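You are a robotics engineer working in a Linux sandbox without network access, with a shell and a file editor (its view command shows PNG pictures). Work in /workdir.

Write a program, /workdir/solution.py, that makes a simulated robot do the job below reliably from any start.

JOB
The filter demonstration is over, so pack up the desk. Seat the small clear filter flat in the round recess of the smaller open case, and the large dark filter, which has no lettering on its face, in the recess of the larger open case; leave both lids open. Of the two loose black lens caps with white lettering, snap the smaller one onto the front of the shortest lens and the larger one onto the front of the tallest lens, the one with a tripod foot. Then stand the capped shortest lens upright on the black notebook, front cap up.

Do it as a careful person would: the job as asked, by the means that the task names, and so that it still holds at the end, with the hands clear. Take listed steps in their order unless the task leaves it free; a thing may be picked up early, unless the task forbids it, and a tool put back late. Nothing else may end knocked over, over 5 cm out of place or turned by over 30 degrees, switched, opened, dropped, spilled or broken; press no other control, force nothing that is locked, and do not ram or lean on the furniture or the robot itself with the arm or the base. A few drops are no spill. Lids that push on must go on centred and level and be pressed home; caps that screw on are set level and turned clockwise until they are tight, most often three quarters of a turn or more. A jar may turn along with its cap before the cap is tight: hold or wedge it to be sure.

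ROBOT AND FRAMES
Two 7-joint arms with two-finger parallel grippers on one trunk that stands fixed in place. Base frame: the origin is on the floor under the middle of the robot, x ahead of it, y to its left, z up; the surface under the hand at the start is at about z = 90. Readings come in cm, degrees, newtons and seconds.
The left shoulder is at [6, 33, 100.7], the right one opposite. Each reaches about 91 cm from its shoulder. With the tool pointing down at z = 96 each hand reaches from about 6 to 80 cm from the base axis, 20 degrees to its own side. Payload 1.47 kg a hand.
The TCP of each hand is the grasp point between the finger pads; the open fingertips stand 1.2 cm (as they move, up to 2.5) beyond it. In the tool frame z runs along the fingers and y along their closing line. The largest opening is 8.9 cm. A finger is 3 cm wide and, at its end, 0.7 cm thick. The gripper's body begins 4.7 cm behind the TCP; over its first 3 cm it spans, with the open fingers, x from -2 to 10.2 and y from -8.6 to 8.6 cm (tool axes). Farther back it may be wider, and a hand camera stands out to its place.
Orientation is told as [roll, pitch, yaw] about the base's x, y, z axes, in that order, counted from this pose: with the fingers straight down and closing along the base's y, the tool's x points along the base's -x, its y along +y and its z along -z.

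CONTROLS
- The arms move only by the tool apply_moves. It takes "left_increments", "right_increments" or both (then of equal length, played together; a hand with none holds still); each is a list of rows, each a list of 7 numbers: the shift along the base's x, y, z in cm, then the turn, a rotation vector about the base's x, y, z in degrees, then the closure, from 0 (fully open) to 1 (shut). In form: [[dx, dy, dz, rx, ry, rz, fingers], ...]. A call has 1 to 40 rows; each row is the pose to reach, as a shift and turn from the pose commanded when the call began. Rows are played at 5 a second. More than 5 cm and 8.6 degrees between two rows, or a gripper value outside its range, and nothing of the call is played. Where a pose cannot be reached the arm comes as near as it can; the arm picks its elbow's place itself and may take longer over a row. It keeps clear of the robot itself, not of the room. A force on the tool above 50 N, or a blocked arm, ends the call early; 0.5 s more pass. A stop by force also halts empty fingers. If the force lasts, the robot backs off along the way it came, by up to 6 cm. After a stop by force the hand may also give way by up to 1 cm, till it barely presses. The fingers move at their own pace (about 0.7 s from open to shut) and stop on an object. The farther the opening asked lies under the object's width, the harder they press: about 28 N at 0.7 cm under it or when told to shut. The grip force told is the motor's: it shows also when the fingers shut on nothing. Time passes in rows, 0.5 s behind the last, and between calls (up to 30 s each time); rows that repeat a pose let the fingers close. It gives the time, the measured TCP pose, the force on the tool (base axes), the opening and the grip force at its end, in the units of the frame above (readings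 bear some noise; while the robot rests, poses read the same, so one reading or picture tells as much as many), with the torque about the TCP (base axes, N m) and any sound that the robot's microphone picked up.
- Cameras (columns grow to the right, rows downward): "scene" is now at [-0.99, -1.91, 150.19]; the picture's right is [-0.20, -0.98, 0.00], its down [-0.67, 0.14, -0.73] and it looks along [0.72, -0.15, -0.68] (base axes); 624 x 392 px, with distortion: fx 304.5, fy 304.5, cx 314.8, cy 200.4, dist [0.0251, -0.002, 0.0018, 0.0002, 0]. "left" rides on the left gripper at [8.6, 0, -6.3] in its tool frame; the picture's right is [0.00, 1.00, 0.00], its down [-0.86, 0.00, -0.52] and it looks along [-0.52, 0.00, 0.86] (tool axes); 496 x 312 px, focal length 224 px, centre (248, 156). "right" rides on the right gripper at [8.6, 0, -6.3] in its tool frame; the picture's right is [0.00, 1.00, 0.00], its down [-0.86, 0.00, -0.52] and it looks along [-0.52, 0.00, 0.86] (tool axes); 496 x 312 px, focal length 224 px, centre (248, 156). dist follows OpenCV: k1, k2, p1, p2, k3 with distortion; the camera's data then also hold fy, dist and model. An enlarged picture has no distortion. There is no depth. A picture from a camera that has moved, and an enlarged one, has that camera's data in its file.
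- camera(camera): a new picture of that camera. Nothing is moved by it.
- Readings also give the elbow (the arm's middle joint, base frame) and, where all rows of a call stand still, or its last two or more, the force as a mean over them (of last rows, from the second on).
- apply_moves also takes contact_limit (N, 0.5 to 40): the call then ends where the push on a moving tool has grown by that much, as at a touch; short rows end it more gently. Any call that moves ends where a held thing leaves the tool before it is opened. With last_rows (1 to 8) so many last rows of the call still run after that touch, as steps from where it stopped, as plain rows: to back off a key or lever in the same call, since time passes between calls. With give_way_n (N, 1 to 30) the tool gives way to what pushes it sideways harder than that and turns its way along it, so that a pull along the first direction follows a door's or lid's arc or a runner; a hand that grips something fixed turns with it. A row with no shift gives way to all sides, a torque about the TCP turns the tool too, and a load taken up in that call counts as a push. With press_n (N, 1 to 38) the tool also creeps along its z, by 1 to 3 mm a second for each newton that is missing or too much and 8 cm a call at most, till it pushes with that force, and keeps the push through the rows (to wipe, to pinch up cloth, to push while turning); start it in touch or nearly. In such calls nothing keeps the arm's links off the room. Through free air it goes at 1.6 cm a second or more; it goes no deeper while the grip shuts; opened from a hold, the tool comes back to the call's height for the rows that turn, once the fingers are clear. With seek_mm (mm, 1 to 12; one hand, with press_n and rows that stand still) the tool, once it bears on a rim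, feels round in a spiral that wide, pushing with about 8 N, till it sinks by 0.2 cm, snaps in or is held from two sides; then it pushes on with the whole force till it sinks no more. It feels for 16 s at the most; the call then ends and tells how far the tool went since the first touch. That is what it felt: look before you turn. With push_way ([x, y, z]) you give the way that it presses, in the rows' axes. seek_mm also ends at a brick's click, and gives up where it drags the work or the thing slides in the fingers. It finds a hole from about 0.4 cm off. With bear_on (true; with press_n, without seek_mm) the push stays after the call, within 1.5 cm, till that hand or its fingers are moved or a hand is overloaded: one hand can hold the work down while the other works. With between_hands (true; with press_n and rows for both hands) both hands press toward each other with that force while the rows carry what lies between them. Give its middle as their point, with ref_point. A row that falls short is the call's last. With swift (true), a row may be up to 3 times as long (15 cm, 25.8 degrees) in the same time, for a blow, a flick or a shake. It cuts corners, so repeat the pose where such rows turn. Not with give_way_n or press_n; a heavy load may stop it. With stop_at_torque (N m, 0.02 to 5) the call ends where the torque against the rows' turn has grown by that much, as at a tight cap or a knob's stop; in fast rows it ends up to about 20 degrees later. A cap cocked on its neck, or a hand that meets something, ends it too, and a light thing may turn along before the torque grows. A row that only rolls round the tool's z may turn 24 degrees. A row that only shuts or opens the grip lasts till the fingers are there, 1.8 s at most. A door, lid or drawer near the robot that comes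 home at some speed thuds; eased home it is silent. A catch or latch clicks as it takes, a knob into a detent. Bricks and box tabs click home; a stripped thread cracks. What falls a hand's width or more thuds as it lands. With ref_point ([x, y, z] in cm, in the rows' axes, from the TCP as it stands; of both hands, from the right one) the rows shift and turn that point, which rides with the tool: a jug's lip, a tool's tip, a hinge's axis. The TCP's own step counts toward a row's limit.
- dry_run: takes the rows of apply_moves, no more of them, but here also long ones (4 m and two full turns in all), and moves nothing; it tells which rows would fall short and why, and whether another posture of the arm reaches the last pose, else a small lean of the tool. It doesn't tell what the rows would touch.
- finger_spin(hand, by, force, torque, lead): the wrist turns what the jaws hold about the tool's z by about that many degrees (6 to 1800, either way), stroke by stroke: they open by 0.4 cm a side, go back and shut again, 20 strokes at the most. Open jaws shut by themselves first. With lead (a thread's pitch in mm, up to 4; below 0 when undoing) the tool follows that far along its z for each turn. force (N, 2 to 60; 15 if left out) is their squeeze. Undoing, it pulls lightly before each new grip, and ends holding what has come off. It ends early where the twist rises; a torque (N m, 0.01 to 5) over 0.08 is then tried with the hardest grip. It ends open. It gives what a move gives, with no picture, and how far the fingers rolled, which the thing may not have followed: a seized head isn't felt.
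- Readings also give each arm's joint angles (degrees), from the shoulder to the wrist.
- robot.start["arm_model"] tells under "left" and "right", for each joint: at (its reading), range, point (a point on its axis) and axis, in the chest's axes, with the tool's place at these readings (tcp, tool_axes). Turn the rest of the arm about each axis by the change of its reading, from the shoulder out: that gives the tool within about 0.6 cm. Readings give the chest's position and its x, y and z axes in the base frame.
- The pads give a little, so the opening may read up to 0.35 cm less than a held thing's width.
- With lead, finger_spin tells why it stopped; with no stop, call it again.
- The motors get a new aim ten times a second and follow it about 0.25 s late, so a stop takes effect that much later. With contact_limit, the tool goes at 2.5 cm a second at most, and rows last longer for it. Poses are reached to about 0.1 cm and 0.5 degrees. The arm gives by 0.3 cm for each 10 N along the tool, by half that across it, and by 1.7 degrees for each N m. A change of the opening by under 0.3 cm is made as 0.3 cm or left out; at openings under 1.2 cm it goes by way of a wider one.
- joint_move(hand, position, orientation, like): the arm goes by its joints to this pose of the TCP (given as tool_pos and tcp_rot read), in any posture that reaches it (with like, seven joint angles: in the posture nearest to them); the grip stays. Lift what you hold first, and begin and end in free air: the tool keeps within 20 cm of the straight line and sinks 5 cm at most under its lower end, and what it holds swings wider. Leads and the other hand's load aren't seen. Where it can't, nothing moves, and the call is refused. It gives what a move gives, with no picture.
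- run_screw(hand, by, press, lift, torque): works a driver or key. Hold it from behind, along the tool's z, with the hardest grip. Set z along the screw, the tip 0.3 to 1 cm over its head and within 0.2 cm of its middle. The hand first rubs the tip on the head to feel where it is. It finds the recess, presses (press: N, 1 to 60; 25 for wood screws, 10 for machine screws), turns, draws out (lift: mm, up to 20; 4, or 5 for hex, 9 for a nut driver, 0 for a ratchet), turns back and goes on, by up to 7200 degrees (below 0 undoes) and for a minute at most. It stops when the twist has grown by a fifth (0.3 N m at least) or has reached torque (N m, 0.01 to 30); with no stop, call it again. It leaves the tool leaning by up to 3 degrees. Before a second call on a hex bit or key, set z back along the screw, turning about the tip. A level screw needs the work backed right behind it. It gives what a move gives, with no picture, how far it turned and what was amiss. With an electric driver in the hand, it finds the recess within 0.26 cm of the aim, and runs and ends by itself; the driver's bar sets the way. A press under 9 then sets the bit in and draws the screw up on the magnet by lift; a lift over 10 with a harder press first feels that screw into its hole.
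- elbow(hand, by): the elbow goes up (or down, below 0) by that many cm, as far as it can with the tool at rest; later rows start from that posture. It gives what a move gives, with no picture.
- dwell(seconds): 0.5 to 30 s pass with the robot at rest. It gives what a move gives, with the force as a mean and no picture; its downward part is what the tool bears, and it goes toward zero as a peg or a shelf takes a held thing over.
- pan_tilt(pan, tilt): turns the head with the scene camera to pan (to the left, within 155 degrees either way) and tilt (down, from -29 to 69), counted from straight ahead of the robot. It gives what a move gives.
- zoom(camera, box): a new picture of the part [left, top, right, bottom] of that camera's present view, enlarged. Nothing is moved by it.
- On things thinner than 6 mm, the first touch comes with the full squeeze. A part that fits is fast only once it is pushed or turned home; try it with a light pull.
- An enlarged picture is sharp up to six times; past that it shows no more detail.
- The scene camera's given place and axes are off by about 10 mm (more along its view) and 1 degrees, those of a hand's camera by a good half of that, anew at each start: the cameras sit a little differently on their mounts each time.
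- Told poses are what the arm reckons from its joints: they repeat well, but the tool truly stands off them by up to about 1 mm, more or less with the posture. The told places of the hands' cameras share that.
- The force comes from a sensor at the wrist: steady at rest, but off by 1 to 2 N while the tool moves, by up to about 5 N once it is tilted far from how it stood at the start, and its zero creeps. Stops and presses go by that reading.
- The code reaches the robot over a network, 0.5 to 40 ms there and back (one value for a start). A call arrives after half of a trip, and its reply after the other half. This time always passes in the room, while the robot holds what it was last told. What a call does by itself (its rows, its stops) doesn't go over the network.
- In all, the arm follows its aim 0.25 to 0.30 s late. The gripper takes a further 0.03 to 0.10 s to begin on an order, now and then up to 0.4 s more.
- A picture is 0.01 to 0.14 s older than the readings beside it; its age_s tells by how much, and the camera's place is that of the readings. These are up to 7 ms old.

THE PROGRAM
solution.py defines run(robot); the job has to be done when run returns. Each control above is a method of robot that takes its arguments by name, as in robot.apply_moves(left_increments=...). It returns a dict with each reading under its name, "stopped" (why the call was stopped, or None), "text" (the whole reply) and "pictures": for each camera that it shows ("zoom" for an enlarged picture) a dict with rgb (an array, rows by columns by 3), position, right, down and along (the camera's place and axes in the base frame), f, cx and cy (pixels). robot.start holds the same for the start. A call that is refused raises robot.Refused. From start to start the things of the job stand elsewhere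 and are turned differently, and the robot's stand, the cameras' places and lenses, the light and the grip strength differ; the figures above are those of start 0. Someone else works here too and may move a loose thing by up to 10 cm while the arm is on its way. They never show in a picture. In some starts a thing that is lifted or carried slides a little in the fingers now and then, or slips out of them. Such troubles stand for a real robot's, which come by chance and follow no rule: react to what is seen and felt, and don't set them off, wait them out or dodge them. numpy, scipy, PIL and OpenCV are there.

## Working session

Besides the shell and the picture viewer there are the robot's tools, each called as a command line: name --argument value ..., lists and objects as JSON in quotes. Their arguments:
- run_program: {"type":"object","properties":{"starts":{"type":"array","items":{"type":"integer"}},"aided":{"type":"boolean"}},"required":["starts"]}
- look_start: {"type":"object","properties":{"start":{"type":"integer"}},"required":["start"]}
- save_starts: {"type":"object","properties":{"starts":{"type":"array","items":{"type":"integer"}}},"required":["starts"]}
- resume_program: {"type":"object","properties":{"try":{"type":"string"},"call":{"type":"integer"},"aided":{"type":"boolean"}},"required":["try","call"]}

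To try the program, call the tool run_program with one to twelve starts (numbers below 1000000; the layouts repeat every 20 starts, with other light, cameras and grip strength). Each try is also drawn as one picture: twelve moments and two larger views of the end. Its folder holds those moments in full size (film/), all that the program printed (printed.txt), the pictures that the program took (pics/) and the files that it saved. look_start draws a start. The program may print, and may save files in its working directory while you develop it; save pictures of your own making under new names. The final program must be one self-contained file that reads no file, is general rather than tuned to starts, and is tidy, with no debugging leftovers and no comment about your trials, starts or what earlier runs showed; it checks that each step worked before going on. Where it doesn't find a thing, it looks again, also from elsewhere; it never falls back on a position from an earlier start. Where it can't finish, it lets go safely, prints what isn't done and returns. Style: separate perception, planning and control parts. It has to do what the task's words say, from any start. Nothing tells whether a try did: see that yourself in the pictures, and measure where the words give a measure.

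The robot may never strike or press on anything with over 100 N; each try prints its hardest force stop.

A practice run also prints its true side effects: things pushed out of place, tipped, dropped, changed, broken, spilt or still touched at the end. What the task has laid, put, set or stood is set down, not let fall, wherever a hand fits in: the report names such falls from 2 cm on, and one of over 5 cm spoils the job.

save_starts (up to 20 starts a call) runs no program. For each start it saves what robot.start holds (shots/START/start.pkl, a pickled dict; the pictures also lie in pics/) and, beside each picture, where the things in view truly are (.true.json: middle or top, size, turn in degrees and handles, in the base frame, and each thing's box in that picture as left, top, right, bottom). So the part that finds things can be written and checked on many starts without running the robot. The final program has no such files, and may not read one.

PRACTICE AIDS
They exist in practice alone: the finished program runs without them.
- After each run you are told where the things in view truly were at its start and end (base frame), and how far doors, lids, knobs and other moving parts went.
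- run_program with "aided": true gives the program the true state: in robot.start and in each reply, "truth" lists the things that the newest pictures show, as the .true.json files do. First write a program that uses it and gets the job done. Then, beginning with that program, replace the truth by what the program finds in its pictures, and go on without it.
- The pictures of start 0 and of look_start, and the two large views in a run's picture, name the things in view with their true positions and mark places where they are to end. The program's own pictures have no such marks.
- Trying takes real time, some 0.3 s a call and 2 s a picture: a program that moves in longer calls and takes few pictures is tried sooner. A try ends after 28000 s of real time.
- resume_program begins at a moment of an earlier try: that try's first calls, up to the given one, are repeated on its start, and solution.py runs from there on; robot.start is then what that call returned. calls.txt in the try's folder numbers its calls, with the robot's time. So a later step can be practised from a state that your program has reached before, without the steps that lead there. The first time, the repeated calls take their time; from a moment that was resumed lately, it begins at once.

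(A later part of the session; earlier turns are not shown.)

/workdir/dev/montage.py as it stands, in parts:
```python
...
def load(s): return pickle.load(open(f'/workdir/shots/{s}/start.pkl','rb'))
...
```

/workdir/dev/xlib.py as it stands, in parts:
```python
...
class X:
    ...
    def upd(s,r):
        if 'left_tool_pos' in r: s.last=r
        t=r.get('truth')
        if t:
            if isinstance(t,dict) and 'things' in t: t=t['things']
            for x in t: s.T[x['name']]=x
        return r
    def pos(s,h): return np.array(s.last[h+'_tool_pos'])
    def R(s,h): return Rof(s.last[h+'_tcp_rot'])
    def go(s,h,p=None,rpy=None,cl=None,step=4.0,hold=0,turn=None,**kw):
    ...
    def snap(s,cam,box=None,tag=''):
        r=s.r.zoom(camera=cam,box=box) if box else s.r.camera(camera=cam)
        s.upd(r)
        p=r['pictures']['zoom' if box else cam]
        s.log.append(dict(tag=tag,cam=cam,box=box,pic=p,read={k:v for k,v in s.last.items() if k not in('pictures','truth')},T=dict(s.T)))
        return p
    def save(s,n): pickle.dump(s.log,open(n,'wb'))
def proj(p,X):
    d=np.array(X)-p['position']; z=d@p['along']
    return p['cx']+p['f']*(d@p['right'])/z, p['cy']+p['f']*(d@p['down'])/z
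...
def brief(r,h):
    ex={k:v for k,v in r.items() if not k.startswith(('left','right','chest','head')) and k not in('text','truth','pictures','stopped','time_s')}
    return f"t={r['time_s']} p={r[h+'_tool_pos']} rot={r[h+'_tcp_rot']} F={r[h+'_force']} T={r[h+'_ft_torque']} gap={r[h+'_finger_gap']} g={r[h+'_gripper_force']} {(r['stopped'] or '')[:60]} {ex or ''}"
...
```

```bash
cd /workdir; sed -e "s/'size': \[[^]]*\], //; s/{'stopped in row.*}//" runs/004_start0/printed.txt | cut -c1-200 | head -90
```

```text
down t=8.7 p=[40.92, -2.56, 92.48] rot=[0.1, 0.0, 0.0] F=[-0.2, -0.2, 2.4] T=[0.09, 0.0, 0.01] gap=7.2 g=0.5  
    settle [ 1.48 -1.94 -0.06] -> [-0.01  0.01 -0.07]
shut t=11.1 p=[42.44, -4.6, 92.48] rot=[-0.1, 0.0, 0.0] F=[-0.1, -1.0, 2.9] T=[0.08, -0.01, -0.01] gap=5.09 g=0.0  
lift t=12.0 p=[40.86, -2.52, 95.41] rot=[-0.1, 0.0, 0.0] F=[-0.4, -0.1, -0.1] T=[0.02, -0.05, -0.01] gap=5.09 g=0.0  
      T {'name': '58mm UV filter', 'centre': [42.3, 2.7, 90.3], 'yaw': -71.0, 'tilt': 0, 'foot_top_z': [90.0, 90.7]}
hover t=16.3 p=[57.91, 3.41, 93.65] rot=[-0.1, 0.0, 0.1] F=[-0.1, -0.4, -0.8] T=[0.05, -0.02, -0.01] gap=5.09 g=0.0  
    settle [ 1.49 -1.91  0.07] -> [-0.01 -0.09 -0.05]
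    settle [-0.01 -0.09 -0.05] -> [-0.02  0.07 -0.08]
    settle [-0.02  0.07 -0.08] -> [0.07 0.05 0.07]
touch t=21.4 p=[59.38, 1.47, 92.92] rot=[0.0, -0.1, 0.1] F=[-0.2, 0.3, 0.6] T=[0.02, -0.02, 0.0] gap=5.09 g=0.4 stopped in row 11 (left hand): the force on the tool changed  expected 92.71853932584268
      T {'name': '58mm UV filter', 'centre': [42.3, 2.7, 90.3], 'yaw': -71.0, 'tilt': 0, 'foot_top_z': [90.0, 90.7]}
open t=23.1 p=[59.38, 1.47, 92.92] rot=[-0.1, -0.2, 0.1] F=[0.1, 0.2, -0.1] T=[-0.03, 0.01, 0.0] gap=6.75 g=0.0  
up t=24.1 p=[59.39, 1.53, 97.64] rot=[-0.1, -0.2, 0.1] F=[-0.3, 0.2, -0.9] T=[-0.03, -0.04, -0.01] gap=6.75 g=0.0  
      T {'name': '58mm UV filter', 'centre': [42.3, 2.7, 90.3], 'yaw': -71.0, 'tilt': 0, 'foot_top_z': [90.0, 90.7]}
down t=29.0 p=[33.97, -12.94, 91.79] rot=[0.0, -0.2, 0.1] F=[-0.1, 0.1, 0.0] T=[-0.01, -0.03, 0.0] gap=8.9 g=0.0  
    settle [ 0.03 -0.06  0.09] -> [-0.05  0.09 -0.06]
    settle [-0.05  0.09 -0.06] -> [ 0.04 -0.05 -0.03]
    settle [ 0.04 -0.05 -0.03] -> [-0.04 -0.04  0.09]
shut t=33.3 p=[34.06, -12.96, 91.88] rot=[-0.1, -0.2, 0.1] F=[0.0, 0.1, -0.1] T=[-0.03, 0.0, 0.0] gap=7.94 g=27.6  
lift t=34.1 p=[33.98, -12.93, 94.87] rot=[0.0, -0.2, 0.1] F=[-0.1, 0.0, -0.6] T=[0.01, -0.01, -0.01] gap=7.94 g=27.1  
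      T {'name': '77mm polarizing filter', 'centre': [33.9, -12.9, 93.3], 'yaw': -90.0, 'tilt': 0, 'foot_top_z': [93.0, 93.5]}
hover t=38.2 p=[49.01, -12.97, 93.15] rot=[0.0, -0.2, 0.1] F=[-0.1, 0.2, -0.8] T=[-0.03, -0.01, -0.01] gap=7.94 g=27.6  
    settle [-0.01 -0.03  0.03] -> [-0.02 -0.02 -0.02]
    settle [-0.02 -0.02 -0.02] -> [-0.02 -0.02 -0.01]
    settle [-0.02 -0.02 -0.01] -> [ 0.01  0.1  -0.01]
touch t=43.5 p=[48.96, -13.09, 92.33] rot=[0.0, -0.2, 0.1] F=[0.2, 0.1, 0.4] T=[-0.03, 0.01, -0.02] gap=7.94 g=27.3 stopped in row 12 (left hand): the force on the tool changed  expected 92.1799999999
      T {'name': '77mm polarizing filter', 'centre': [48.9, -13.0, 90.7], 'yaw': -90.0, 'tilt': 0, 'foot_top_z': [90.4, 91.0]}
open t=45.0 p=[48.96, -13.09, 92.33] rot=[0.0, -0.2, 0.1] F=[0.0, 0.3, -0.1] T=[-0.04, 0.0, 0.0] gap=8.83 g=0.1  
up t=46.0 p=[48.95, -12.92, 97.23] rot=[-0.1, -0.2, 0.0] F=[-0.1, 0.2, -0.2] T=[-0.03, -0.02, 0.0] gap=8.83 g=0.0  
      T {'name': '77mm polarizing filter', 'centre': [48.9, -13.4, 90.7], 'yaw': -90.0, 'tilt': 2, 'foot_top_z': [90.3, 91.1]}
down t=51.5 p=[32.99, 15.09, 91.98] rot=[0.0, -0.2, 0.1] F=[0.0, 0.1, 0.1] T=[-0.01, -0.01, 0.0] gap=8.83 g=0.0  
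    settle [ 0.01 -0.09 -0.02] -> [0.01 0.02 0.06]
    settle [0.01 0.02 0.06] -> [ 0.02  0.01 -0.06]
    settle [ 0.02  0.01 -0.06] -> [ 0.02  0.   -0.05]
shut t=55.9 p=[33.02, 14.98, 91.98] rot=[0.0, -0.3, 0.1] F=[-0.2, 0.0, -0.2] T=[0.0, -0.03, 0.0] gap=7.94 g=27.6  
lift t=56.7 p=[32.96, 15.05, 94.97] rot=[0.0, -0.2, 0.1] F=[0.0, 0.2, -0.2] T=[-0.04, 0.0, -0.01] gap=7.94 g=28.1  
      T {'name': 'telephoto zoom front cap', 'centre': [32.9, 15.1, 93.5], 'yaw': -90.0, 'tilt': 0, 'foot_top_z': [93.1, 93.9]}
hover t=61.8 p=[47.0, 15.08, 114.9] rot=[-0.1, -0.4, 0.1] F=[0.0, -0.1, 0.0] T=[0.0, 0.0, 0.0] gap=7.94 g=27.8  
    settle [ 0.   -0.08 -0.04] -> [0.01 0.04 0.05]
    settle [0.01 0.04 0.05] -> [0.01 0.02 0.05]
    settle [0.01 0.02 0.05] -> [-0.01 -0.1  -0.04]
touch t=67.0 p=[47.03, 15.04, 114.09] rot=[0.0, -0.2, 0.1] F=[0.0, 0.1, -0.3] T=[-0.01, 0.0, 0.0] gap=7.94 g=27.5 stopped in row 11 (left hand): the force on the tool changed  expected 113.86333333333
      T {'name': 'telephoto zoom front cap', 'centre': [46.9, 15.1, 112.6], 'yaw': -90.0, 'tilt': 0, 'foot_top_z': [112.2, 113.0]}
press 5 t=68.7 p=[47.04, 15.01, 114.09] rot=[-0.1, -0.4, 0.1] F=[-0.6, 0.4, 4.6] T=[-0.02, 0.0, 0.0] gap=7.94 g=27.7  
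      T {'name': 'telephoto zoom front cap', 'centre': [47.0, 15.0, 112.6], 'yaw': -90.0, 'tilt': 0, 'foot_top_z': [112.2, 113.0]}
press 10 t=70.2 p=[47.07, 14.99, 114.08] rot=[-0.2, -0.7, 0.1] F=[-1.3, 0.7, 10.3] T=[0.01, 0.06, 0.0] gap=7.94 g=27.1  
      T {'name': 'telephoto zoom front cap', 'centre': [47.0, 15.0, 112.6], 'yaw': -90.0, 'tilt': 0, 'foot_top_z': [112.2, 113.0]}
press 15 t=71.8 p=[47.03, 14.97, 114.1] rot=[-0.3, -1.0, 0.1] F=[-1.1, 0.8, 14.2] T=[0.0, 0.01, 0.0] gap=7.94 g=27.1  
      T {'name': 'telephoto zoom front cap', 'centre': [47.0, 15.0, 112.6], 'yaw': -90.0, 'tilt': 0, 'foot_top_z': [112.2, 113.0]}
press 20 t=73.4 p=[47.03, 14.98, 114.09] rot=[-0.5, -1.3, 0.1] F=[-0.8, 0.0, 20.1] T=[-0.04, 0.05, 0.0] gap=7.94 g=28.3  
      T {'name': 'telephoto zoom front cap', 'centre': [47.0, 15.0, 112.6], 'yaw': -90.0, 'tilt': 1, 'foot_top_z': [112.1, 113.0]}
press 25 t=75.0 p=[47.06, 14.93, 113.92] rot=[-0.5, -1.4, 0.1] F=[-1.1, 0.4, 23.3] T=[0.08, -0.01, 0.01] gap=7.94 g=28.2  
      T {'name': 'telephoto zoom front cap', 'centre': [47.0, 14.9, 112.6], 'yaw': -90.0, 'tilt': 2, 'foot_top_z': [112.0, 113.1]}
press 30 t=76.6 p=[47.05, 15.0, 113.82] rot=[0.4, -1.3, 0.1] F=[-1.7, 1.1, 29.2] T=[0.61, 0.24, 0.02] gap=7.94 g=27.6  
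      T {'name': 'telephoto zoom front cap', 'centre': [47.0, 15.1, 112.6], 'yaw': -90.0, 'tilt': 0, 'foot_top_z': [112.2, 113.0]}
      T {'name': 'telephoto zoom front cap', 'centre': [47.0, 15.1, 112.6], 'yaw': -90.0, 'tilt': 0, 'foot_top_z': [112.2, 113.0]}
open t=78.5 p=[47.06, 14.99, 113.78] rot=[0.5, -1.3, 0.1] F=[0.1, -0.1, 0.0] T=[0.01, 0.0, -0.01] gap=8.67 g=0.1  
up t=79.5 p=[46.96, 15.03, 116.84] rot=[0.2, -0.3, 0.1] F=[-0.2, -0.3, -0.2] T=[0.05, -0.03, -0.02] gap=8.67 g=0.1  
      T {'name': 'telephoto zoom front cap', 'centre': [47.0, 15.0, 112.6], 'yaw': -90.0, 'tilt': 0, 'foot_top_z': [112.2, 113.0]}
down t=86.5 p=[31.98, -29.01, 92.46] rot=[0.0, 0.1, 0.0] F=[-0.1, 0.1, 0.2] T=[-0.01, -0.01, 0.0] gap=7.2 g=0.0  
    settle [0.02 0.01 0.01] -> [0.02 0.   0.01]
    settle [0.02 0.   0.01] -> [-0.08  0.01 -0.02]
    settle [-0.08  0.01 -0.02] -> [ 0.03 -0.05 -0.  ]
shut t=90.5 p=[31.97, -28.95, 92.48] rot=[0.0, 0.1, 0.0] F=[-0.3, 0.0, 0.2] T=[0.02, -0.04, 0.01] gap=6.05 g=22.1  
lift t=91.3 p=[31.93, -29.01, 95.48] rot=[0.0, 0.1, 0.0] F=[-0.1, -0.2, -0.2] T=[0.04, -0.02, 0.0] gap=6.05 g=22.6  
      T {'name': 'standard prime front cap', 'centre': [32.0, -29.0, 93.4], 'yaw': -90.0, 'tilt': 0, 'foot_top_z': [93.0, 93.7]}
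hover t=95.2 p=[42.99, -26.0, 99.47] rot=[0.0, 0.1, 0.0] F=[-0.3, -0.2, -0.3] T=[0.04, -0.04, 0.0] gap=6.05 g=22.9  
touch t=97.9 p=[43.03, -25.97, 98.7] rot=[0.0, 0.1, 0.0] F=[0.0, -0.4, 0.4] T=[0.05, -0.02, 0.0] gap=6.05 g=22.2 stopped in row 11 (right hand): the force on the tool change  expected 98.4685393258426
      T {'name': 'standard prime front cap', 'centre': [43.0, -26.0, 96.6], 'yaw': -90.0, 'tilt': 0, 'foot_top_z': [96.2, 97.0]}
press 5 t=99.6 p=[43.07, -25.95, 98.68] rot=[0.0, 0.0, 0.0] F=[-1.2, -1.0, 5.6] T=[0.05, 0.0, 0.01] gap=6.05 g=22.9  
      T {'name': 'standard prime front cap', 'centre': [43.1, -26.0, 96.6], 'yaw': -90.0, 'tilt': 0, 'foot_top_z': [96.2, 97.0]}
press 10 t=101.2 p=[43.08, -25.94, 98.66] rot=[0.0, -0.2, 0.0] F=[-1.5, -2.0, 11.5] T=[-0.01, 0.02, 0.0] gap=6.05 g=22.5  
      T {'name': 'standard prime front cap', 'centre': [43.1, -25.9, 96.6], 'yaw': -90.0, 'tilt': 0, 'foot_top_z': [96.2, 96.9]}
press 15 t=102.8 p=[43.11, -25.95, 98.65] rot=[0.1, -0.3, 0.0] F=[-2.0, -1.0, 15.3] T=[-0.01, 0.03, 0.0] gap=6.05 g=22.3  
      T {'name': 'standard prime front cap', 'centre': [43.1, -25.9, 96.6], 'yaw': -90.0, 'tilt': 0, 'foot_top_z': [96.2, 96.9]}
press 20 t=104.4 p=[43.1, -25.93, 98.55] rot=[0.1, -0.3, 0.0] F=[-3.9, -2.1, 19.3] T=[-0.03, 0.05, 0.0] gap=6.05 g=22.9  {'heard': 'snap'}
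      T {'name': 'standard prime front cap', 'centre': [43.1, -25.9, 96.5], 'yaw': -90.0, 'tilt': 0, 'foot_top_z': [96.1, 96.8]}
press 25 t=106.0 p=[43.23, -25.9, 98.4] rot=[0.0, -0.4, 0.0] F=[-3.6, -2.8, 24.5] T=[-0.18, 0.13, -0.01] gap=6.05 g=22.4  
      T {'name': 'standard prime front cap', 'centre': [43.2, -25.9, 96.4], 'yaw': -90.0, 'tilt': 0, 'foot_top_z': [96.0, 96.8]}
press 30 t=107.6 p=[43.31, -25.88, 98.4] rot=[0.1, -0.5, 0.0] F=[-4.3, -2.0, 29.9] T=[-0.19, 0.18, -0.01] gap=6.05 g=23.2  
      T {'name': 'standard prime front cap', 'centre': [43.3, -25.8, 96.4], 'yaw': -90.0, 'tilt': 0, 'foot_top_z': [96.0, 96.8]}
      T {'name': 'standard prime front cap', 'centre': [43.3, -25.8, 96.4], 'yaw': -90.0, 'tilt': 0, 'foot_top_z': [96.0, 96.8]}
open t=109.9 p=[43.3, -25.87, 98.45] rot=[0.1, -0.5, 0.0] F=[-0.4, -0.2, -0.2] T=[0.04, -0.06, 0.0] gap=6.78 g=0.0  
up t=110.9 p=[42.65, -26.14, 101.95] rot=[0.2, -0.1, 0.0] F=[0.2, 0.4, 0.3] T=[-0.05, 0.03, 0.0] gap=6.78 g=0.0  
      T {'name': 'standard prime front cap', 'centre': [43.3, -25.8, 96.5], 'yaw': -90.0, 'tilt': 0, 'foot_top_z': [96.1, 96.8]}
t=114.2 p=[42.65, -26.13, 92.81] rot=[0.1, 0.0, 0.0] F=[-0.2, 0.1, -0.5] T=[0.0, -0.02, -0.01] gap=8.9 g=0.0  
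t=115.6 p=[42.66, -26.12, 92.85] rot=[0.2, 0.0, 0.0] F=[0.2, 0.5, 1.0] T=[-0.01, -0.04, 0.0] gap=7.52 g=27.9  {'heard': 'click'}
t=116.6 p=[42.66, -26.11, 97.81] rot=[0.2, 0.1, 0.0] F=[0.2, -0.1, -3.2] T=[0.04, 0.03, 0.0] gap=7.52 g=27.1  
t=119.0 p=[46.69, -43.13, 94.75] rot=[0.1, 0.1, 0.0] F=[-0.2, 0.0, -3.7] T=[0.02, -0.01, 0.01] gap=7.52 g=28.0  
t=121.0 p=[46.74, -43.12, 94.17] rot=[0.2, 0.0, 0.0] F=[-0.3, -0.4, -2.3] T=[0.05, -0.01, 0.0] gap=7.52 g=27.4 stopped in row 7 (right hand): the force on the tool changed 
```

View /workdir/runs/004_start0/film.png

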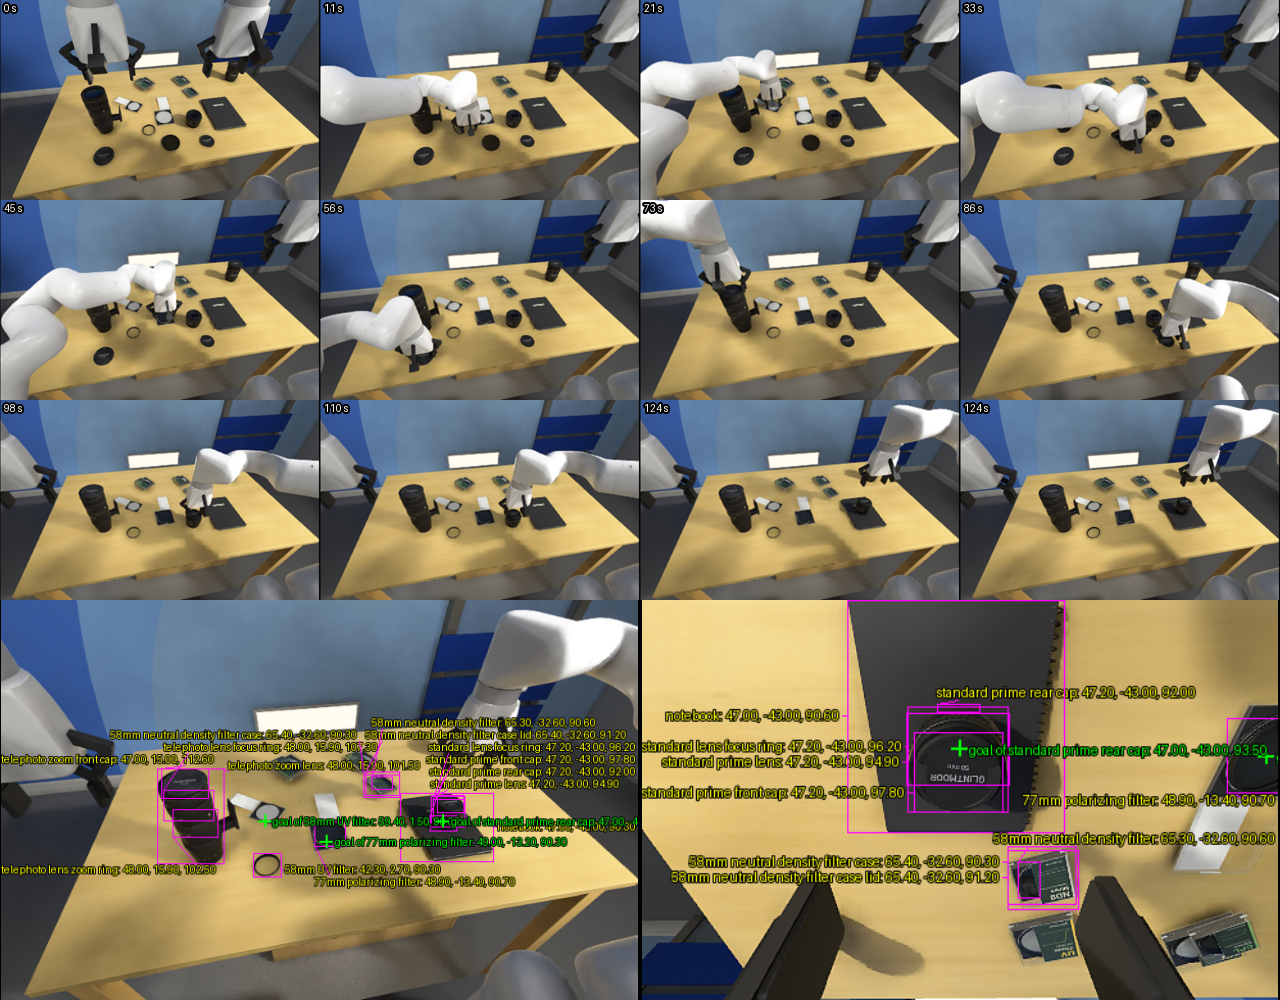

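```bash
cd /workdir; cat > solution.py <<'EOF'
import sys,os,time
sys.path.insert(0,'/workdir/dev')
import numpy as np
from xlib import *
def run(robot):
    x=X(robot); h='right'
    r=x.go('left',[38,-4,128]); print(r['text'][-400:],r['left_tool_pos'])
    r=x.go('left',[30,30,128]); print(r['text'][-400:],r['left_tool_pos'])
    x.go(h,[45,-25,120]); x.go(h,[45,-25,105])
    def seq(name,steps,**kw):
        o=[]
        for d in steps:
            r=x.go(h,x.cmd[h][0]+d,**kw); o.append(np.r_[(x.pos(h)-x.cmd[h][0])*100,np.array(r[h+'_tcp_rot'])*10])
        print(name,' '.join('(%d,%d,%d|%d,%d)'%tuple(np.round(e[:5])) for e in o))
    seq('still',[[0,0,0]]*5)
    seq('z-.1',[[0,0,-.1]]*12)
    seq('still',[[0,0,0]]*3,hold=10)
    seq('y+.02',[[0,.02,0]]*14)
    seq('y-.02',[[0,-.02,0]]*14)
    seq('x+.02',[[.02,0,0]]*14)
    seq('x-.02',[[-.02,0,0]]*14)
    seq('z+-1',[[0,0,1],[0,0,-1]]*6)
    seq('z+-1 hold',[[0,0,1],[0,0,-1]]*4,hold=8)
    seq('z+-1 slow',[[0,0,1],[0,0,-1]]*4,step=0.1)
    seq('z-.3 cl',[[0,0,-.3]]*8,step=0.1,contact_limit=2)
    seq('y+-1',[[0,1,0],[0,-1,0]]*4)
    o=[]
    for i in range(10):
        r=x.upd(robot.dwell(seconds=0.5)); o.append((x.pos(h)-x.cmd[h][0])*100)
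    print('dwell',np.round(o).tolist())
EOF
```

```text
(no output)
```

run_program --starts '[0]'

```text
start 0: the program ran to its end; ended at 150 s after 134 calls; force stops 0; side effects: none; picture: runs/005_start0/film.png
truly, at the start (base frame, cm): 58mm UV filter middle [42.4, -4.5, 90.3], turned -67.0 degrees; 58mm UV filter case top [59.4, 1.5, 90.3], turned 147.0 degrees; 77mm polarizing filter middle [34.0, -13.0, 90.2], turned -90.0 degrees; 77mm polarizing filter case top [49.0, -13.0, 90.3], turned 90.0 degrees; standard prime lens middle [43.0, -26.0, 93.6], turned -90.0 degrees; telephoto zoom lens middle [47.0, 15.0, 101.5], turned -90.0 degrees; standard prime rear cap middle [43.0, -26.0, 90.7], turned -90.0 degrees; notebook middle [47.0, -43.0, 90.6], turned -90.0 degrees; telephoto lens focus ring middle [47.0, 15.0, 107.3], turned to 0.0 degrees (shut 0.0, open 110.0); telephoto lens zoom ring middle [47.0, 15.0, 102.5], turned to 0.0 degrees (shut 0.0, open 80.0); standard lens focus ring middle [43.0, -26.0, 94.9], turned to 0.0 degrees (shut 0.0, open 110.0); tripod collar middle [47.0, 13.6, 97.2], turned to 0.0 degrees (shut 0.0, open 90.0); standard prime front cap middle [32.0, -29.0, 90.4], turned -90.0 degrees; 77mm polarizer ring middle [34.0, -13.0, 90.6], turned to -0.0 degrees (shut 0.0, open 360.0); telephoto zoom front cap middle [33.0, 15.0, 90.4], turned -90.0 degrees; telephoto zoom rear cap middle [47.0, 15.0, 90.7], turned -90.0 degrees
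truly, at the end (base frame, cm): 58mm UV filter middle [42.4, -4.5, 90.3], turned -67.0 degrees; 58mm UV filter case top [59.4, 1.5, 90.3], turned 147.0 degrees; 77mm polarizing filter middle [34.0, -13.0, 90.2], turned -90.0 degrees; 77mm polarizing filter case top [49.0, -13.0, 90.3], turned 90.0 degrees; standard prime lens middle [43.0, -26.0, 93.6], turned -90.0 degrees; telephoto zoom lens middle [47.0, 15.0, 101.5], turned -90.0 degrees; standard prime rear cap middle [43.0, -26.0, 90.7], turned -90.0 degrees; notebook middle [47.0, -43.0, 90.6], turned -90.0 degrees; standard lens focus ring middle [43.0, -26.0, 94.9], turned to 0.0 degrees (shut 0.0, open 110.0); 77mm polarizing filter case middle [49.0, -13.0, 90.4], turned 90.0 degrees; standard prime front cap middle [32.0, -29.0, 90.4], turned -90.0 degrees; 77mm polarizer ring middle [34.0, -13.0, 90.6], turned to -0.0 degrees (shut 0.0, open 360.0); 77mm polarizing filter case lid middle [58.8, -13.0, 90.6], turned to 175.0 degrees (shut 0.0, open 175.0); 58mm neutral density filter case lid middle [65.4, -32.6, 91.2], turned to -0.0 degrees (shut 0.0, open 175.0); 58mm neutral density filter middle [65.3, -32.6, 90.6], turned -46.0 degrees; 58mm neutral density filter case middle [65.4, -32.6, 90.3], turned -71.0 degrees
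truly, parts that move: telephoto lens focus ring turns from 0 (shut) to 110 (open) degrees: 0 at the start, 0 to 0 on the way, 0 at the end; telephoto lens zoom ring turns from 0 (shut) to 80 (open) degrees: 0 at the start, 0 to 0 on the way, 0 at the end; standard lens focus ring turns from 0 (shut) to 110 (open) degrees: 0 at the start, 0 to 0 on the way, 0 at the end; tripod collar turns from 0 (shut) to 90 (open) degrees: 0 at the start, 0 to 0 on the way, 0 at the end; 77mm polarizer ring turns from 0 (shut) to 360 (open) degrees: -0 at the start, -0 to -0 on the way, -0 at the end; 77mm polarizing filter case lid turns from 0 (shut) to 175 (open) degrees: 175 at the start, 175 to 175 on the way, 175 at the end; 58mm neutral density filter case lid turns from 0 (shut) to 175 (open) degrees: -0 at the start, -0 to -0 on the way, -0 at the end
n: [-0.02, -0.01, 100.72]
chest axes: [[1.0, -0.0001, 0.0], [0.0001, 1.0, 0.0], [0.0, 0.0, 1.0]]
head pan, tilt: [-11.7, 42.8] [36.54, -2.05, 128.01]
[-0.2, 0.2, -0.2]
right_ft_torque: [-0.02, -0.03, 0.0]
right_finger_gap: 8.9
right_gripper_force: 0.1
right_joint angles: [70.7, -31.7, -25.2, 86.4, -15.2, 121.9, -139.2]
right_elbow: [4.4, -44.51, 128.1]
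left joints allow a turn about the tool's z of: [80.0, -360.0]
chest position: [-0.02, -0.01, 100.72]
chest axes: [[1.0, 0.0, 0.0], [0.0, 1.0, 0.0], [0.0, 0.0, 1.0]]
head pan, tilt: [-11.7, 42.8] [28.48, 31.99, 128.01]
still (-6,-3,3|0,1) (-6,-3,3|0,1) (-6,-3,4|0,1) (-6,-3,4|0,1) (-6,-3,3|0,1)
z-.1 (-6,-4,4|0,1) (-7,-6,4|0,1) (-6,-5,2|0,1) (-3,-3,1|0,1) (-5,-4,0|0,1) (-2,-3,-4|0,1) (-2,-2,-3|0,1) (-3,-2,-4|0,1) (-1,-3,-4|0,1) (-2,-3,-3|0,1) (-3,-3,-6|0,1) (-2,-2,-3|0,1)
still (-2,-3,-4|0,1) (-2,-3,-4|0,1) (-2,-3,-4|0,1)
y+.02 (-2,-5,-4|0,1) (-2,4,-4|0,1) (-2,1,-4|0,1) (-2,-1,-4|0,1) (-2,-3,-4|0,1) (-2,-5,-4|0,1) (0,3,-5|0,1) (0,0,-5|0,1) (0,-2,-5|0,1) (0,-4,-5|0,1) (0,-6,-5|0,1) (3,6,-4|0,1) (3,3,-4|0,1) (3,1,-4|0,1)
y-.02 (3,3,-4|0,1) (3,5,-4|0,1) (3,7,-4|0,1) (1,-5,-3|0,1) (0,-2,-4|0,1) (1,0,-4|0,1) (1,2,-4|0,1) (1,4,-4|0,1) (-3,-5,-3|0,1) (-3,-2,-4|0,1) (-3,0,-4|0,1) (-2,2,-4|0,1) (-3,4,-4|0,1) (-4,-3,-5|0,1)
x+.02 (-7,-3,-6|0,1) (5,-4,-7|0,1) (3,-5,-7|0,1) (1,-5,-7|0,1) (-1,-4,-7|0,1) (-3,-5,-7|0,1) (5,3,-5|0,1) (3,3,-4|0,1) (1,2,-5|0,1) (-1,2,-5|0,1) (-3,2,-5|0,1) (2,-1,-5|0,0) (0,0,-5|0,0) (-2,0,-5|0,0)
x-.02 (0,0,-5|0,0) (2,0,-5|0,0) (4,0,-5|0,0) (-4,1,-5|0,1) (-2,2,-6|0,1) (0,2,-6|0,1) (2,2,-6|0,1) (4,2,-6|0,1) (6,2,-6|0,1) (-1,4,-5|0,1) (2,5,-5|0,1) (4,5,-5|0,1) (5,5,-5|0,1) (-4,-5,-3|0,0)
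z+-1 (-5,6,-2|0,0) (-2,-2,-4|0,1) (-3,2,-4|0,0) (2,-5,-4|0,1) (-3,-3,-1|1,0) (0,2,-3|0,1) (-5,2,-3|1,0) (-1,2,4|0,1) (-2,3,-2|1,0) (-1,2,3|0,1) (-4,2,-2|1,0) (-1,4,2|0,1)
z+-1 hold (0,1,-2|0,1) (-1,1,1|0,1) (0,1,-3|0,1) (1,0,2|0,1) (-1,-1,-2|0,1) (-1,0,-4|0,1) (-3,0,-1|0,1) (4,1,-1|0,1)
z+-1 slow (0,1,0|0,1) (4,1,-3|0,1) (2,1,4|0,1) (1,-2,-1|0,1) (0,-1,3|0,1) (-1,1,1|0,1) (0,-1,3|0,1) (-1,2,3|0,1)
z-.3 cl (2,2,-1|0,1) (2,4,-2|0,1) (0,4,-5|0,1) (4,4,1|0,1) (4,4,-2|0,1) (5,4,-6|0,1) (4,3,1|0,1) (4,-7,-3|0,1)
y+-1 (2,-1,-1|0,1) (2,4,-1|1,1) (1,-1,-4|0,1) (1,1,-2|1,1) (-1,-3,-2|0,1) (-1,3,0|1,1) (-1,-2,-3|0,1) (-1,-2,1|1,1)
dwell [[0.0, -2.0, -0.0], [0.0, -2.0, -0.0], [0.0, -2.0, -0.0], [0.0, -2.0, -0.0], [0.0, -2.0, -0.0], [0.0, -2.0, -0.0], [0.0, -2.0, -0.0], [0.0, -2.0, -0.0], [0.0, -2.0, -0.0], [0.0, -2.0, -0.0]]
```

```bash
cd /workdir; cat > dev/sheet.py <<'EOF'
import pickle,cv2,numpy as np,sys
def sheet(ims,out,cols=3,scale=1.0,gamma=0.7,labels=None):
    o=[]
    for k,i in enumerate(ims):
        i=(255*(np.clip(i,0,255)/255.)**gamma).astype(np.uint8)
        i=cv2.resize(i,(int(496*scale),int(312*scale)),interpolation=cv2.INTER_CUBIC) if scale else i
        i=np.ascontiguousarray(i)
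        if labels: cv2.putText(i,labels[k],(4,16),0,0.5,(0,0,255),1)
        o.append(i)
    while len(o)%cols: o.append(np.zeros_like(o[0]))
    cv2.imwrite(out,np.vstack([np.hstack(o[i:i+cols]) for i in range(0,len(o),cols)]))
if __name__=='__main__':
    L=pickle.load(open(sys.argv[1],'rb'))
    L=[l for l in L if l['box'] and any(k in l['tag'] for k in sys.argv[2].split(','))]
    sheet([l['pic']['rgb'][:,:,::-1] for l in L],'/workdir/view/a.png',labels=[l['tag'] for l in L])
EOF
python3 dev/sheet.py runs/004_start0/x3.pkl "polar,prime,lens"
```

```text
(no output)
```

View /workdir/view/a.png

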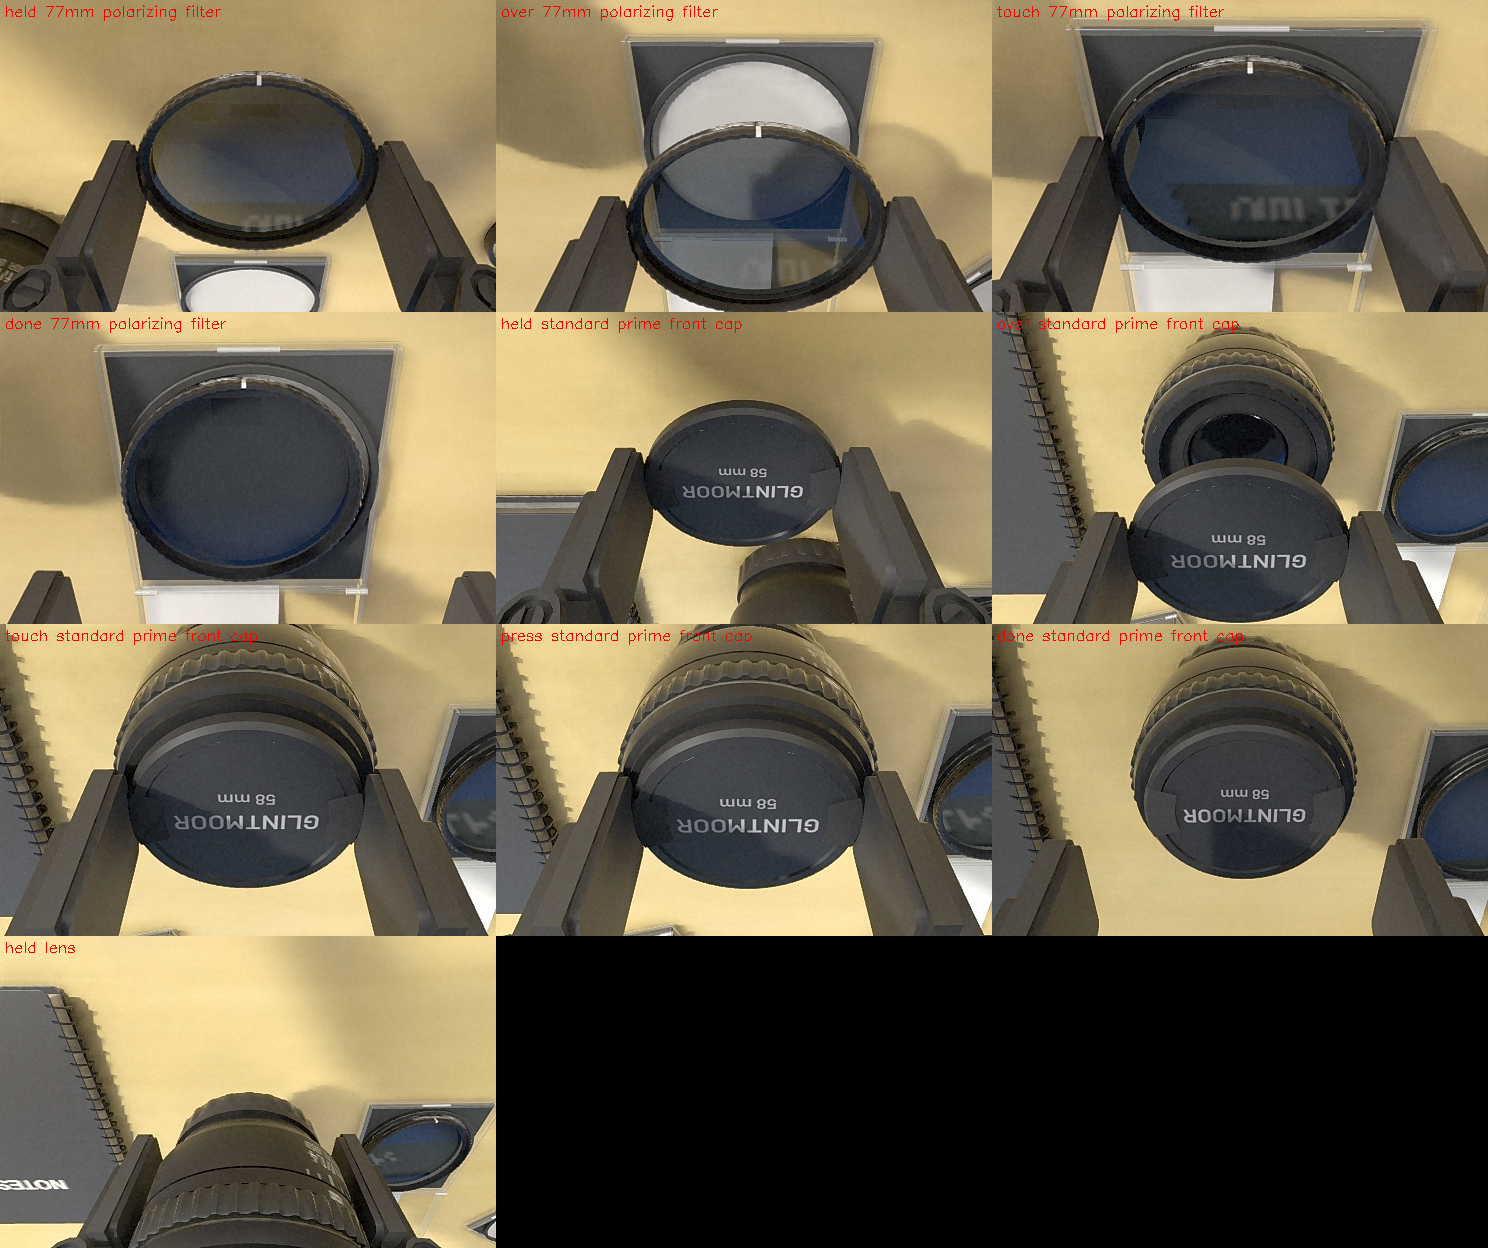

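```bash
cd /workdir; cat > solution.py <<'EOF'
import sys,os,time
sys.path.insert(0,'/workdir/dev')
import numpy as np
from xlib import *
def run(robot):
    x=X(robot)
    def jm(h,p,rpy,like=None):
        kw={'like':like} if like else {}
        r=x.upd(robot.joint_move(hand=h,position=p,orientation=rpy,**kw)); x.cmd[h]=(x.pos(h),x.R(h)); print(brief(r,h),r[h+'_joint angles'])
    x.go('right',[35,-45,128])
    jm('right',[36,-32,122],[0,-52,90])
    jm('left',[45,15,118],[0,0,0],[25,0,0,80,0,80,-150])
    x.snap('right',tag='a'); x.snap('right',[150,60,400,250],tag='az')
    x.snap('scene',tag='as')
    for cl in (0,0.3):
        x.go('left',cl=cl,hold=2)
        x.go('left',turn=90); x.snap('right',[150,60,400,250],tag='y90 %g'%cl)
        x.go('left',turn=-90)
    x.go('left',[36,-2,118],cl=0);  x.snap('right',tag='n'); x.snap('scene',tag='ns')
    x.go('left',turn=90); x.snap('right',tag='n90'); x.snap('scene',tag='ns90')
    x.go('left',[40,33,120]); x.go('left',[65,33,100]); x.go('right',[50,-15,122]); x.snap('right',tag='far')
    x.upd(robot.pan_tilt(pan=35,tilt=35)); x.snap('scene',tag='fars')
    x.go('left',[65,33,120]); x.go('left',[20,55,125]);
    jm('left',[40,25,122],[0,-52,-90])
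    jm('right',[65,-30,106],[0,0,0],[0,20,0,100,0,80,-170])
    x.snap('left',tag='farR')
    x.upd(robot.pan_tilt(pan=-35,tilt=35)); x.snap('scene',tag='farRs')
    x.save('x4.pkl')
EOF
```

```text
(no output)
```

run_program --starts '[0]' --aided true

```text
start 0: the program ran to its end; ended at 54 s after 33 calls; force stops 0; side effects: none; picture: runs/006_start0/film.png
truly, at the start (base frame, cm): 58mm UV filter middle [42.4, -4.5, 90.3], turned -67.0 degrees; 58mm UV filter case top [59.4, 1.5, 90.3], turned 147.0 degrees; 77mm polarizing filter middle [34.0, -13.0, 90.2], turned -90.0 degrees; 77mm polarizing filter case top [49.0, -13.0, 90.3], turned 90.0 degrees; standard prime lens middle [43.0, -26.0, 93.6], turned -90.0 degrees; telephoto zoom lens middle [47.0, 15.0, 101.5], turned -90.0 degrees; standard prime rear cap middle [43.0, -26.0, 90.7], turned -90.0 degrees; notebook middle [47.0, -43.0, 90.6], turned -90.0 degrees; telephoto lens focus ring middle [47.0, 15.0, 107.3], turned to 0.0 degrees (shut 0.0, open 110.0); telephoto lens zoom ring middle [47.0, 15.0, 102.5], turned to 0.0 degrees (shut 0.0, open 80.0); standard lens focus ring middle [43.0, -26.0, 94.9], turned to 0.0 degrees (shut 0.0, open 110.0); tripod collar middle [47.0, 13.6, 97.2], turned to 0.0 degrees (shut 0.0, open 90.0); standard prime front cap middle [32.0, -29.0, 90.4], turned -90.0 degrees; 77mm polarizer ring middle [34.0, -13.0, 90.6], turned to -0.0 degrees (shut 0.0, open 360.0); telephoto zoom front cap middle [33.0, 15.0, 90.4], turned -90.0 degrees; telephoto zoom rear cap middle [47.0, 15.0, 90.7], turned -90.0 degrees
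truly, at the end (base frame, cm): 58mm UV filter middle [42.4, -4.5, 90.3], turned -67.0 degrees; 58mm UV filter case top [59.4, 1.5, 90.3], turned 147.0 degrees; 77mm polarizing filter middle [34.0, -13.0, 90.2], turned -90.0 degrees; 77mm polarizing filter case top [49.0, -13.0, 90.3], turned 90.0 degrees; standard prime lens middle [43.0, -26.0, 93.6], turned -90.0 degrees; telephoto zoom lens middle [47.0, 15.0, 101.5], turned -90.0 degrees; standard prime rear cap middle [43.0, -26.0, 90.7], turned -90.0 degrees; notebook middle [47.0, -43.0, 90.6], turned -90.0 degrees; 58mm neutral density filter case lid middle [65.4, -32.6, 91.2], turned to -0.0 degrees (shut 0.0, open 175.0); 58mm neutral density filter middle [65.3, -32.6, 90.6], turned -46.0 degrees; 58mm neutral density filter case middle [65.4, -32.6, 90.3], turned -71.0 degrees; telephoto lens focus ring middle [47.0, 15.0, 107.3], turned to 0.0 degrees (shut 0.0, open 110.0); 77mm UV filter case lid middle [78.0, -30.3, 91.2], turned to -0.0 degrees (shut 0.0, open 175.0); 77mm UV filter middle [77.9, -30.3, 90.6], turned -46.0 degrees; 77mm UV filter case middle [77.9, -30.3, 90.3], turned -71.0 degrees; telephoto lens zoom ring middle [47.0, 15.0, 102.5], turned to 0.0 degrees (shut 0.0, open 80.0)
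truly, parts that move: telephoto lens focus ring turns from 0 (shut) to 110 (open) degrees: 0 at the start, 0 to 0 on the way, 0 at the end; telephoto lens zoom ring turns from 0 (shut) to 80 (open) degrees: 0 at the start, 0 to 0 on the way, 0 at the end; standard lens focus ring turns from 0 (shut) to 110 (open) degrees: 0 at the start, 0 to 0 on the way, 0 at the end; tripod collar turns from 0 (shut) to 90 (open) degrees: 0 at the start, 0 to 0 on the way, 0 at the end; 77mm polarizer ring turns from 0 (shut) to 360 (open) degrees: -0 at the start, -0 to -0 on the way, -0 at the end; 58mm UV filter case lid turns from 0 (shut) to 175 (open) degrees: 175 at the start, 175 to 175 on the way, 175 at the end; 77mm polarizing filter case lid turns from 0 (shut) to 175 (open) degrees: 175 at the start, 175 to 175 on the way, 175 at the end; 58mm neutral density filter case lid turns from 0 (shut) to 175 (open) degrees: -0 at the start, -0 to -0 on the way, -0 at the end
t=7.1 p=[35.97, -32.01, 121.98] rot=[-0.2, -52.0, 90.3] F=[-0.6, 0.3, 0.0] T=[-0.04, -0.05, -0.06] gap=8.9 g=0.1   [-43.3, -20.7, 5.3, 107.5, 48.3, 121.4, 66.5]
t=8.5 p=[44.98, 15.07, 118.02] rot=[0.1, -0.1, 0.1] F=[-0.7, 0.2, -0.4] T=[-0.01, -0.1, 0.01] gap=8.9 g=0.1   [43.5, -5.9, -17.1, 87.8, -1.9, 97.7, -153.6]
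t=46.0 p=[40.07, 24.99, 121.98] rot=[-0.1, -52.0, -89.7] F=[-0.2, 2.5, 0.6] T=[-0.17, -0.01, 0.02] gap=8.9 g=0.1   [-24.7, -20.8, 2.4, 109.4, 51.0, 108.3, 77.0]
t=51.9 p=[65.06, -30.0, 105.96] rot=[0.1, 0.0, 0.0] F=[-0.1, -0.3, -0.2] T=[0.07, -0.02, 0.0] gap=8.9 g=0.0   [-10.4, 25.2, 18.9, 69.6, -7.8, 86.4, -172.7]
```

```bash
cd /workdir; cat > dev/kin0.py <<'EOF'
import numpy as np,pickle
from scipy.spatial.transform import Rotation as Rot
def chain(m,q,chest=np.array([-0.02,-0.01,100.72])):
    R=np.eye(3); t=chest.copy(); out=[]
    for i in range(7):
        a=np.array(m['axis'][i]); a/=np.linalg.norm(a); p=np.array(m['point'][i])
        Ri=Rot.from_rotvec(a*np.radians(q[i]-m['at'][i])).as_matrix()
        t=t+R@(p-Ri@p); R=R@Ri
        out.append((R@p+t,R@a))
    return out,R@np.array(m['tcp'])+t,R@np.array(m['tool_axes']).T
EOF
python3 - <<'EOF'
import sys; sys.path.insert(0,'dev')
from kin0 import *; from xlib import proj; from sheet import sheet; import cv2
M=pickle.load(open('shots/0/start.pkl','rb'))['arm_model']
for h in M:
    o,p,R=chain(M[h],[0]*7); print(h,[(np.round(a,2).tolist(),np.round(b,3).tolist()) for a,b in o],p.round(2),R.round(3).tolist())
L=pickle.load(open('runs/006_start0/x4.pkl','rb'))
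ims=[];lab=[]
for l in L:
    im=np.ascontiguousarray(l['pic']['rgb'][:,:,::-1])
    for h in M:
        o,p,R=chain(M[h],l['read'][h+'_joint angles'])
        if l['tag']=='a': print(h,p,l['read'][h+'_tool_pos'])
        P=[a for a,b in o]+[p]
        if h==l['cam']: continue
        for a in P:
            if (a-l['pic']['position'])@l['pic']['along']>5: cv2.circle(im,tuple(int(v) for v in proj(l['pic'],a)),2,(0,0,255),-1)
    if l['cam']!='scene': im=im[::-1,::-1]
    ims.append(im); lab.append(l['tag'])
sheet(ims,'view/a.png',labels=lab,gamma=0.8)
EOF
```

```text
left [([5.98, 32.99, 100.72], [0.0, 0.0, -1.0]), ([5.98, 32.99, 100.72], [0.0, 1.0, 0.0]), ([5.98, 32.99, 130.02], [0.0, -0.0, -1.0]), ([11.23, 32.99, 130.02], [-0.0, 1.0, -0.0]), ([3.46, 32.99, 164.27], [0.0, 0.0, -1.0]), ([3.46, 32.99, 164.27], [-0.0, 1.0, 0.0]), ([-4.14, 32.99, 173.97], [0.0, 0.0, -1.0])] [ -4.14  32.98 188.95] [[-1.0, 0.0, -0.0], [-0.0, -1.0, -0.0], [-0.0, -0.0, 1.0]]
right [([5.98, -33.01, 100.72], [0.0, 0.0, 1.0]), ([5.98, -33.01, 100.72], [-0.0, 1.0, -0.0]), ([5.98, -33.01, 130.02], [-0.0, 0.0, 1.0]), ([11.23, -33.01, 130.02], [-0.0, 1.0, 0.0]), ([3.48, -33.01, 164.27], [-0.0, 0.0, 1.0]), ([3.48, -33.01, 164.27], [0.0, 1.0, 0.0]), ([-4.12, -33.01, 173.97], [-0.0, -0.0, 1.0])] [ -4.12 -33.   188.95] [[-1.0, -0.0, -0.0], [0.0, -1.0, -0.0], [-0.0, -0.0, 1.0]]
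left [ 44.97870231  15.09583774 118.06412407] [44.98, 15.07, 118.02]
right [ 35.98489934 -32.01258233 122.01342158] [35.98, -31.99, 121.98]
```

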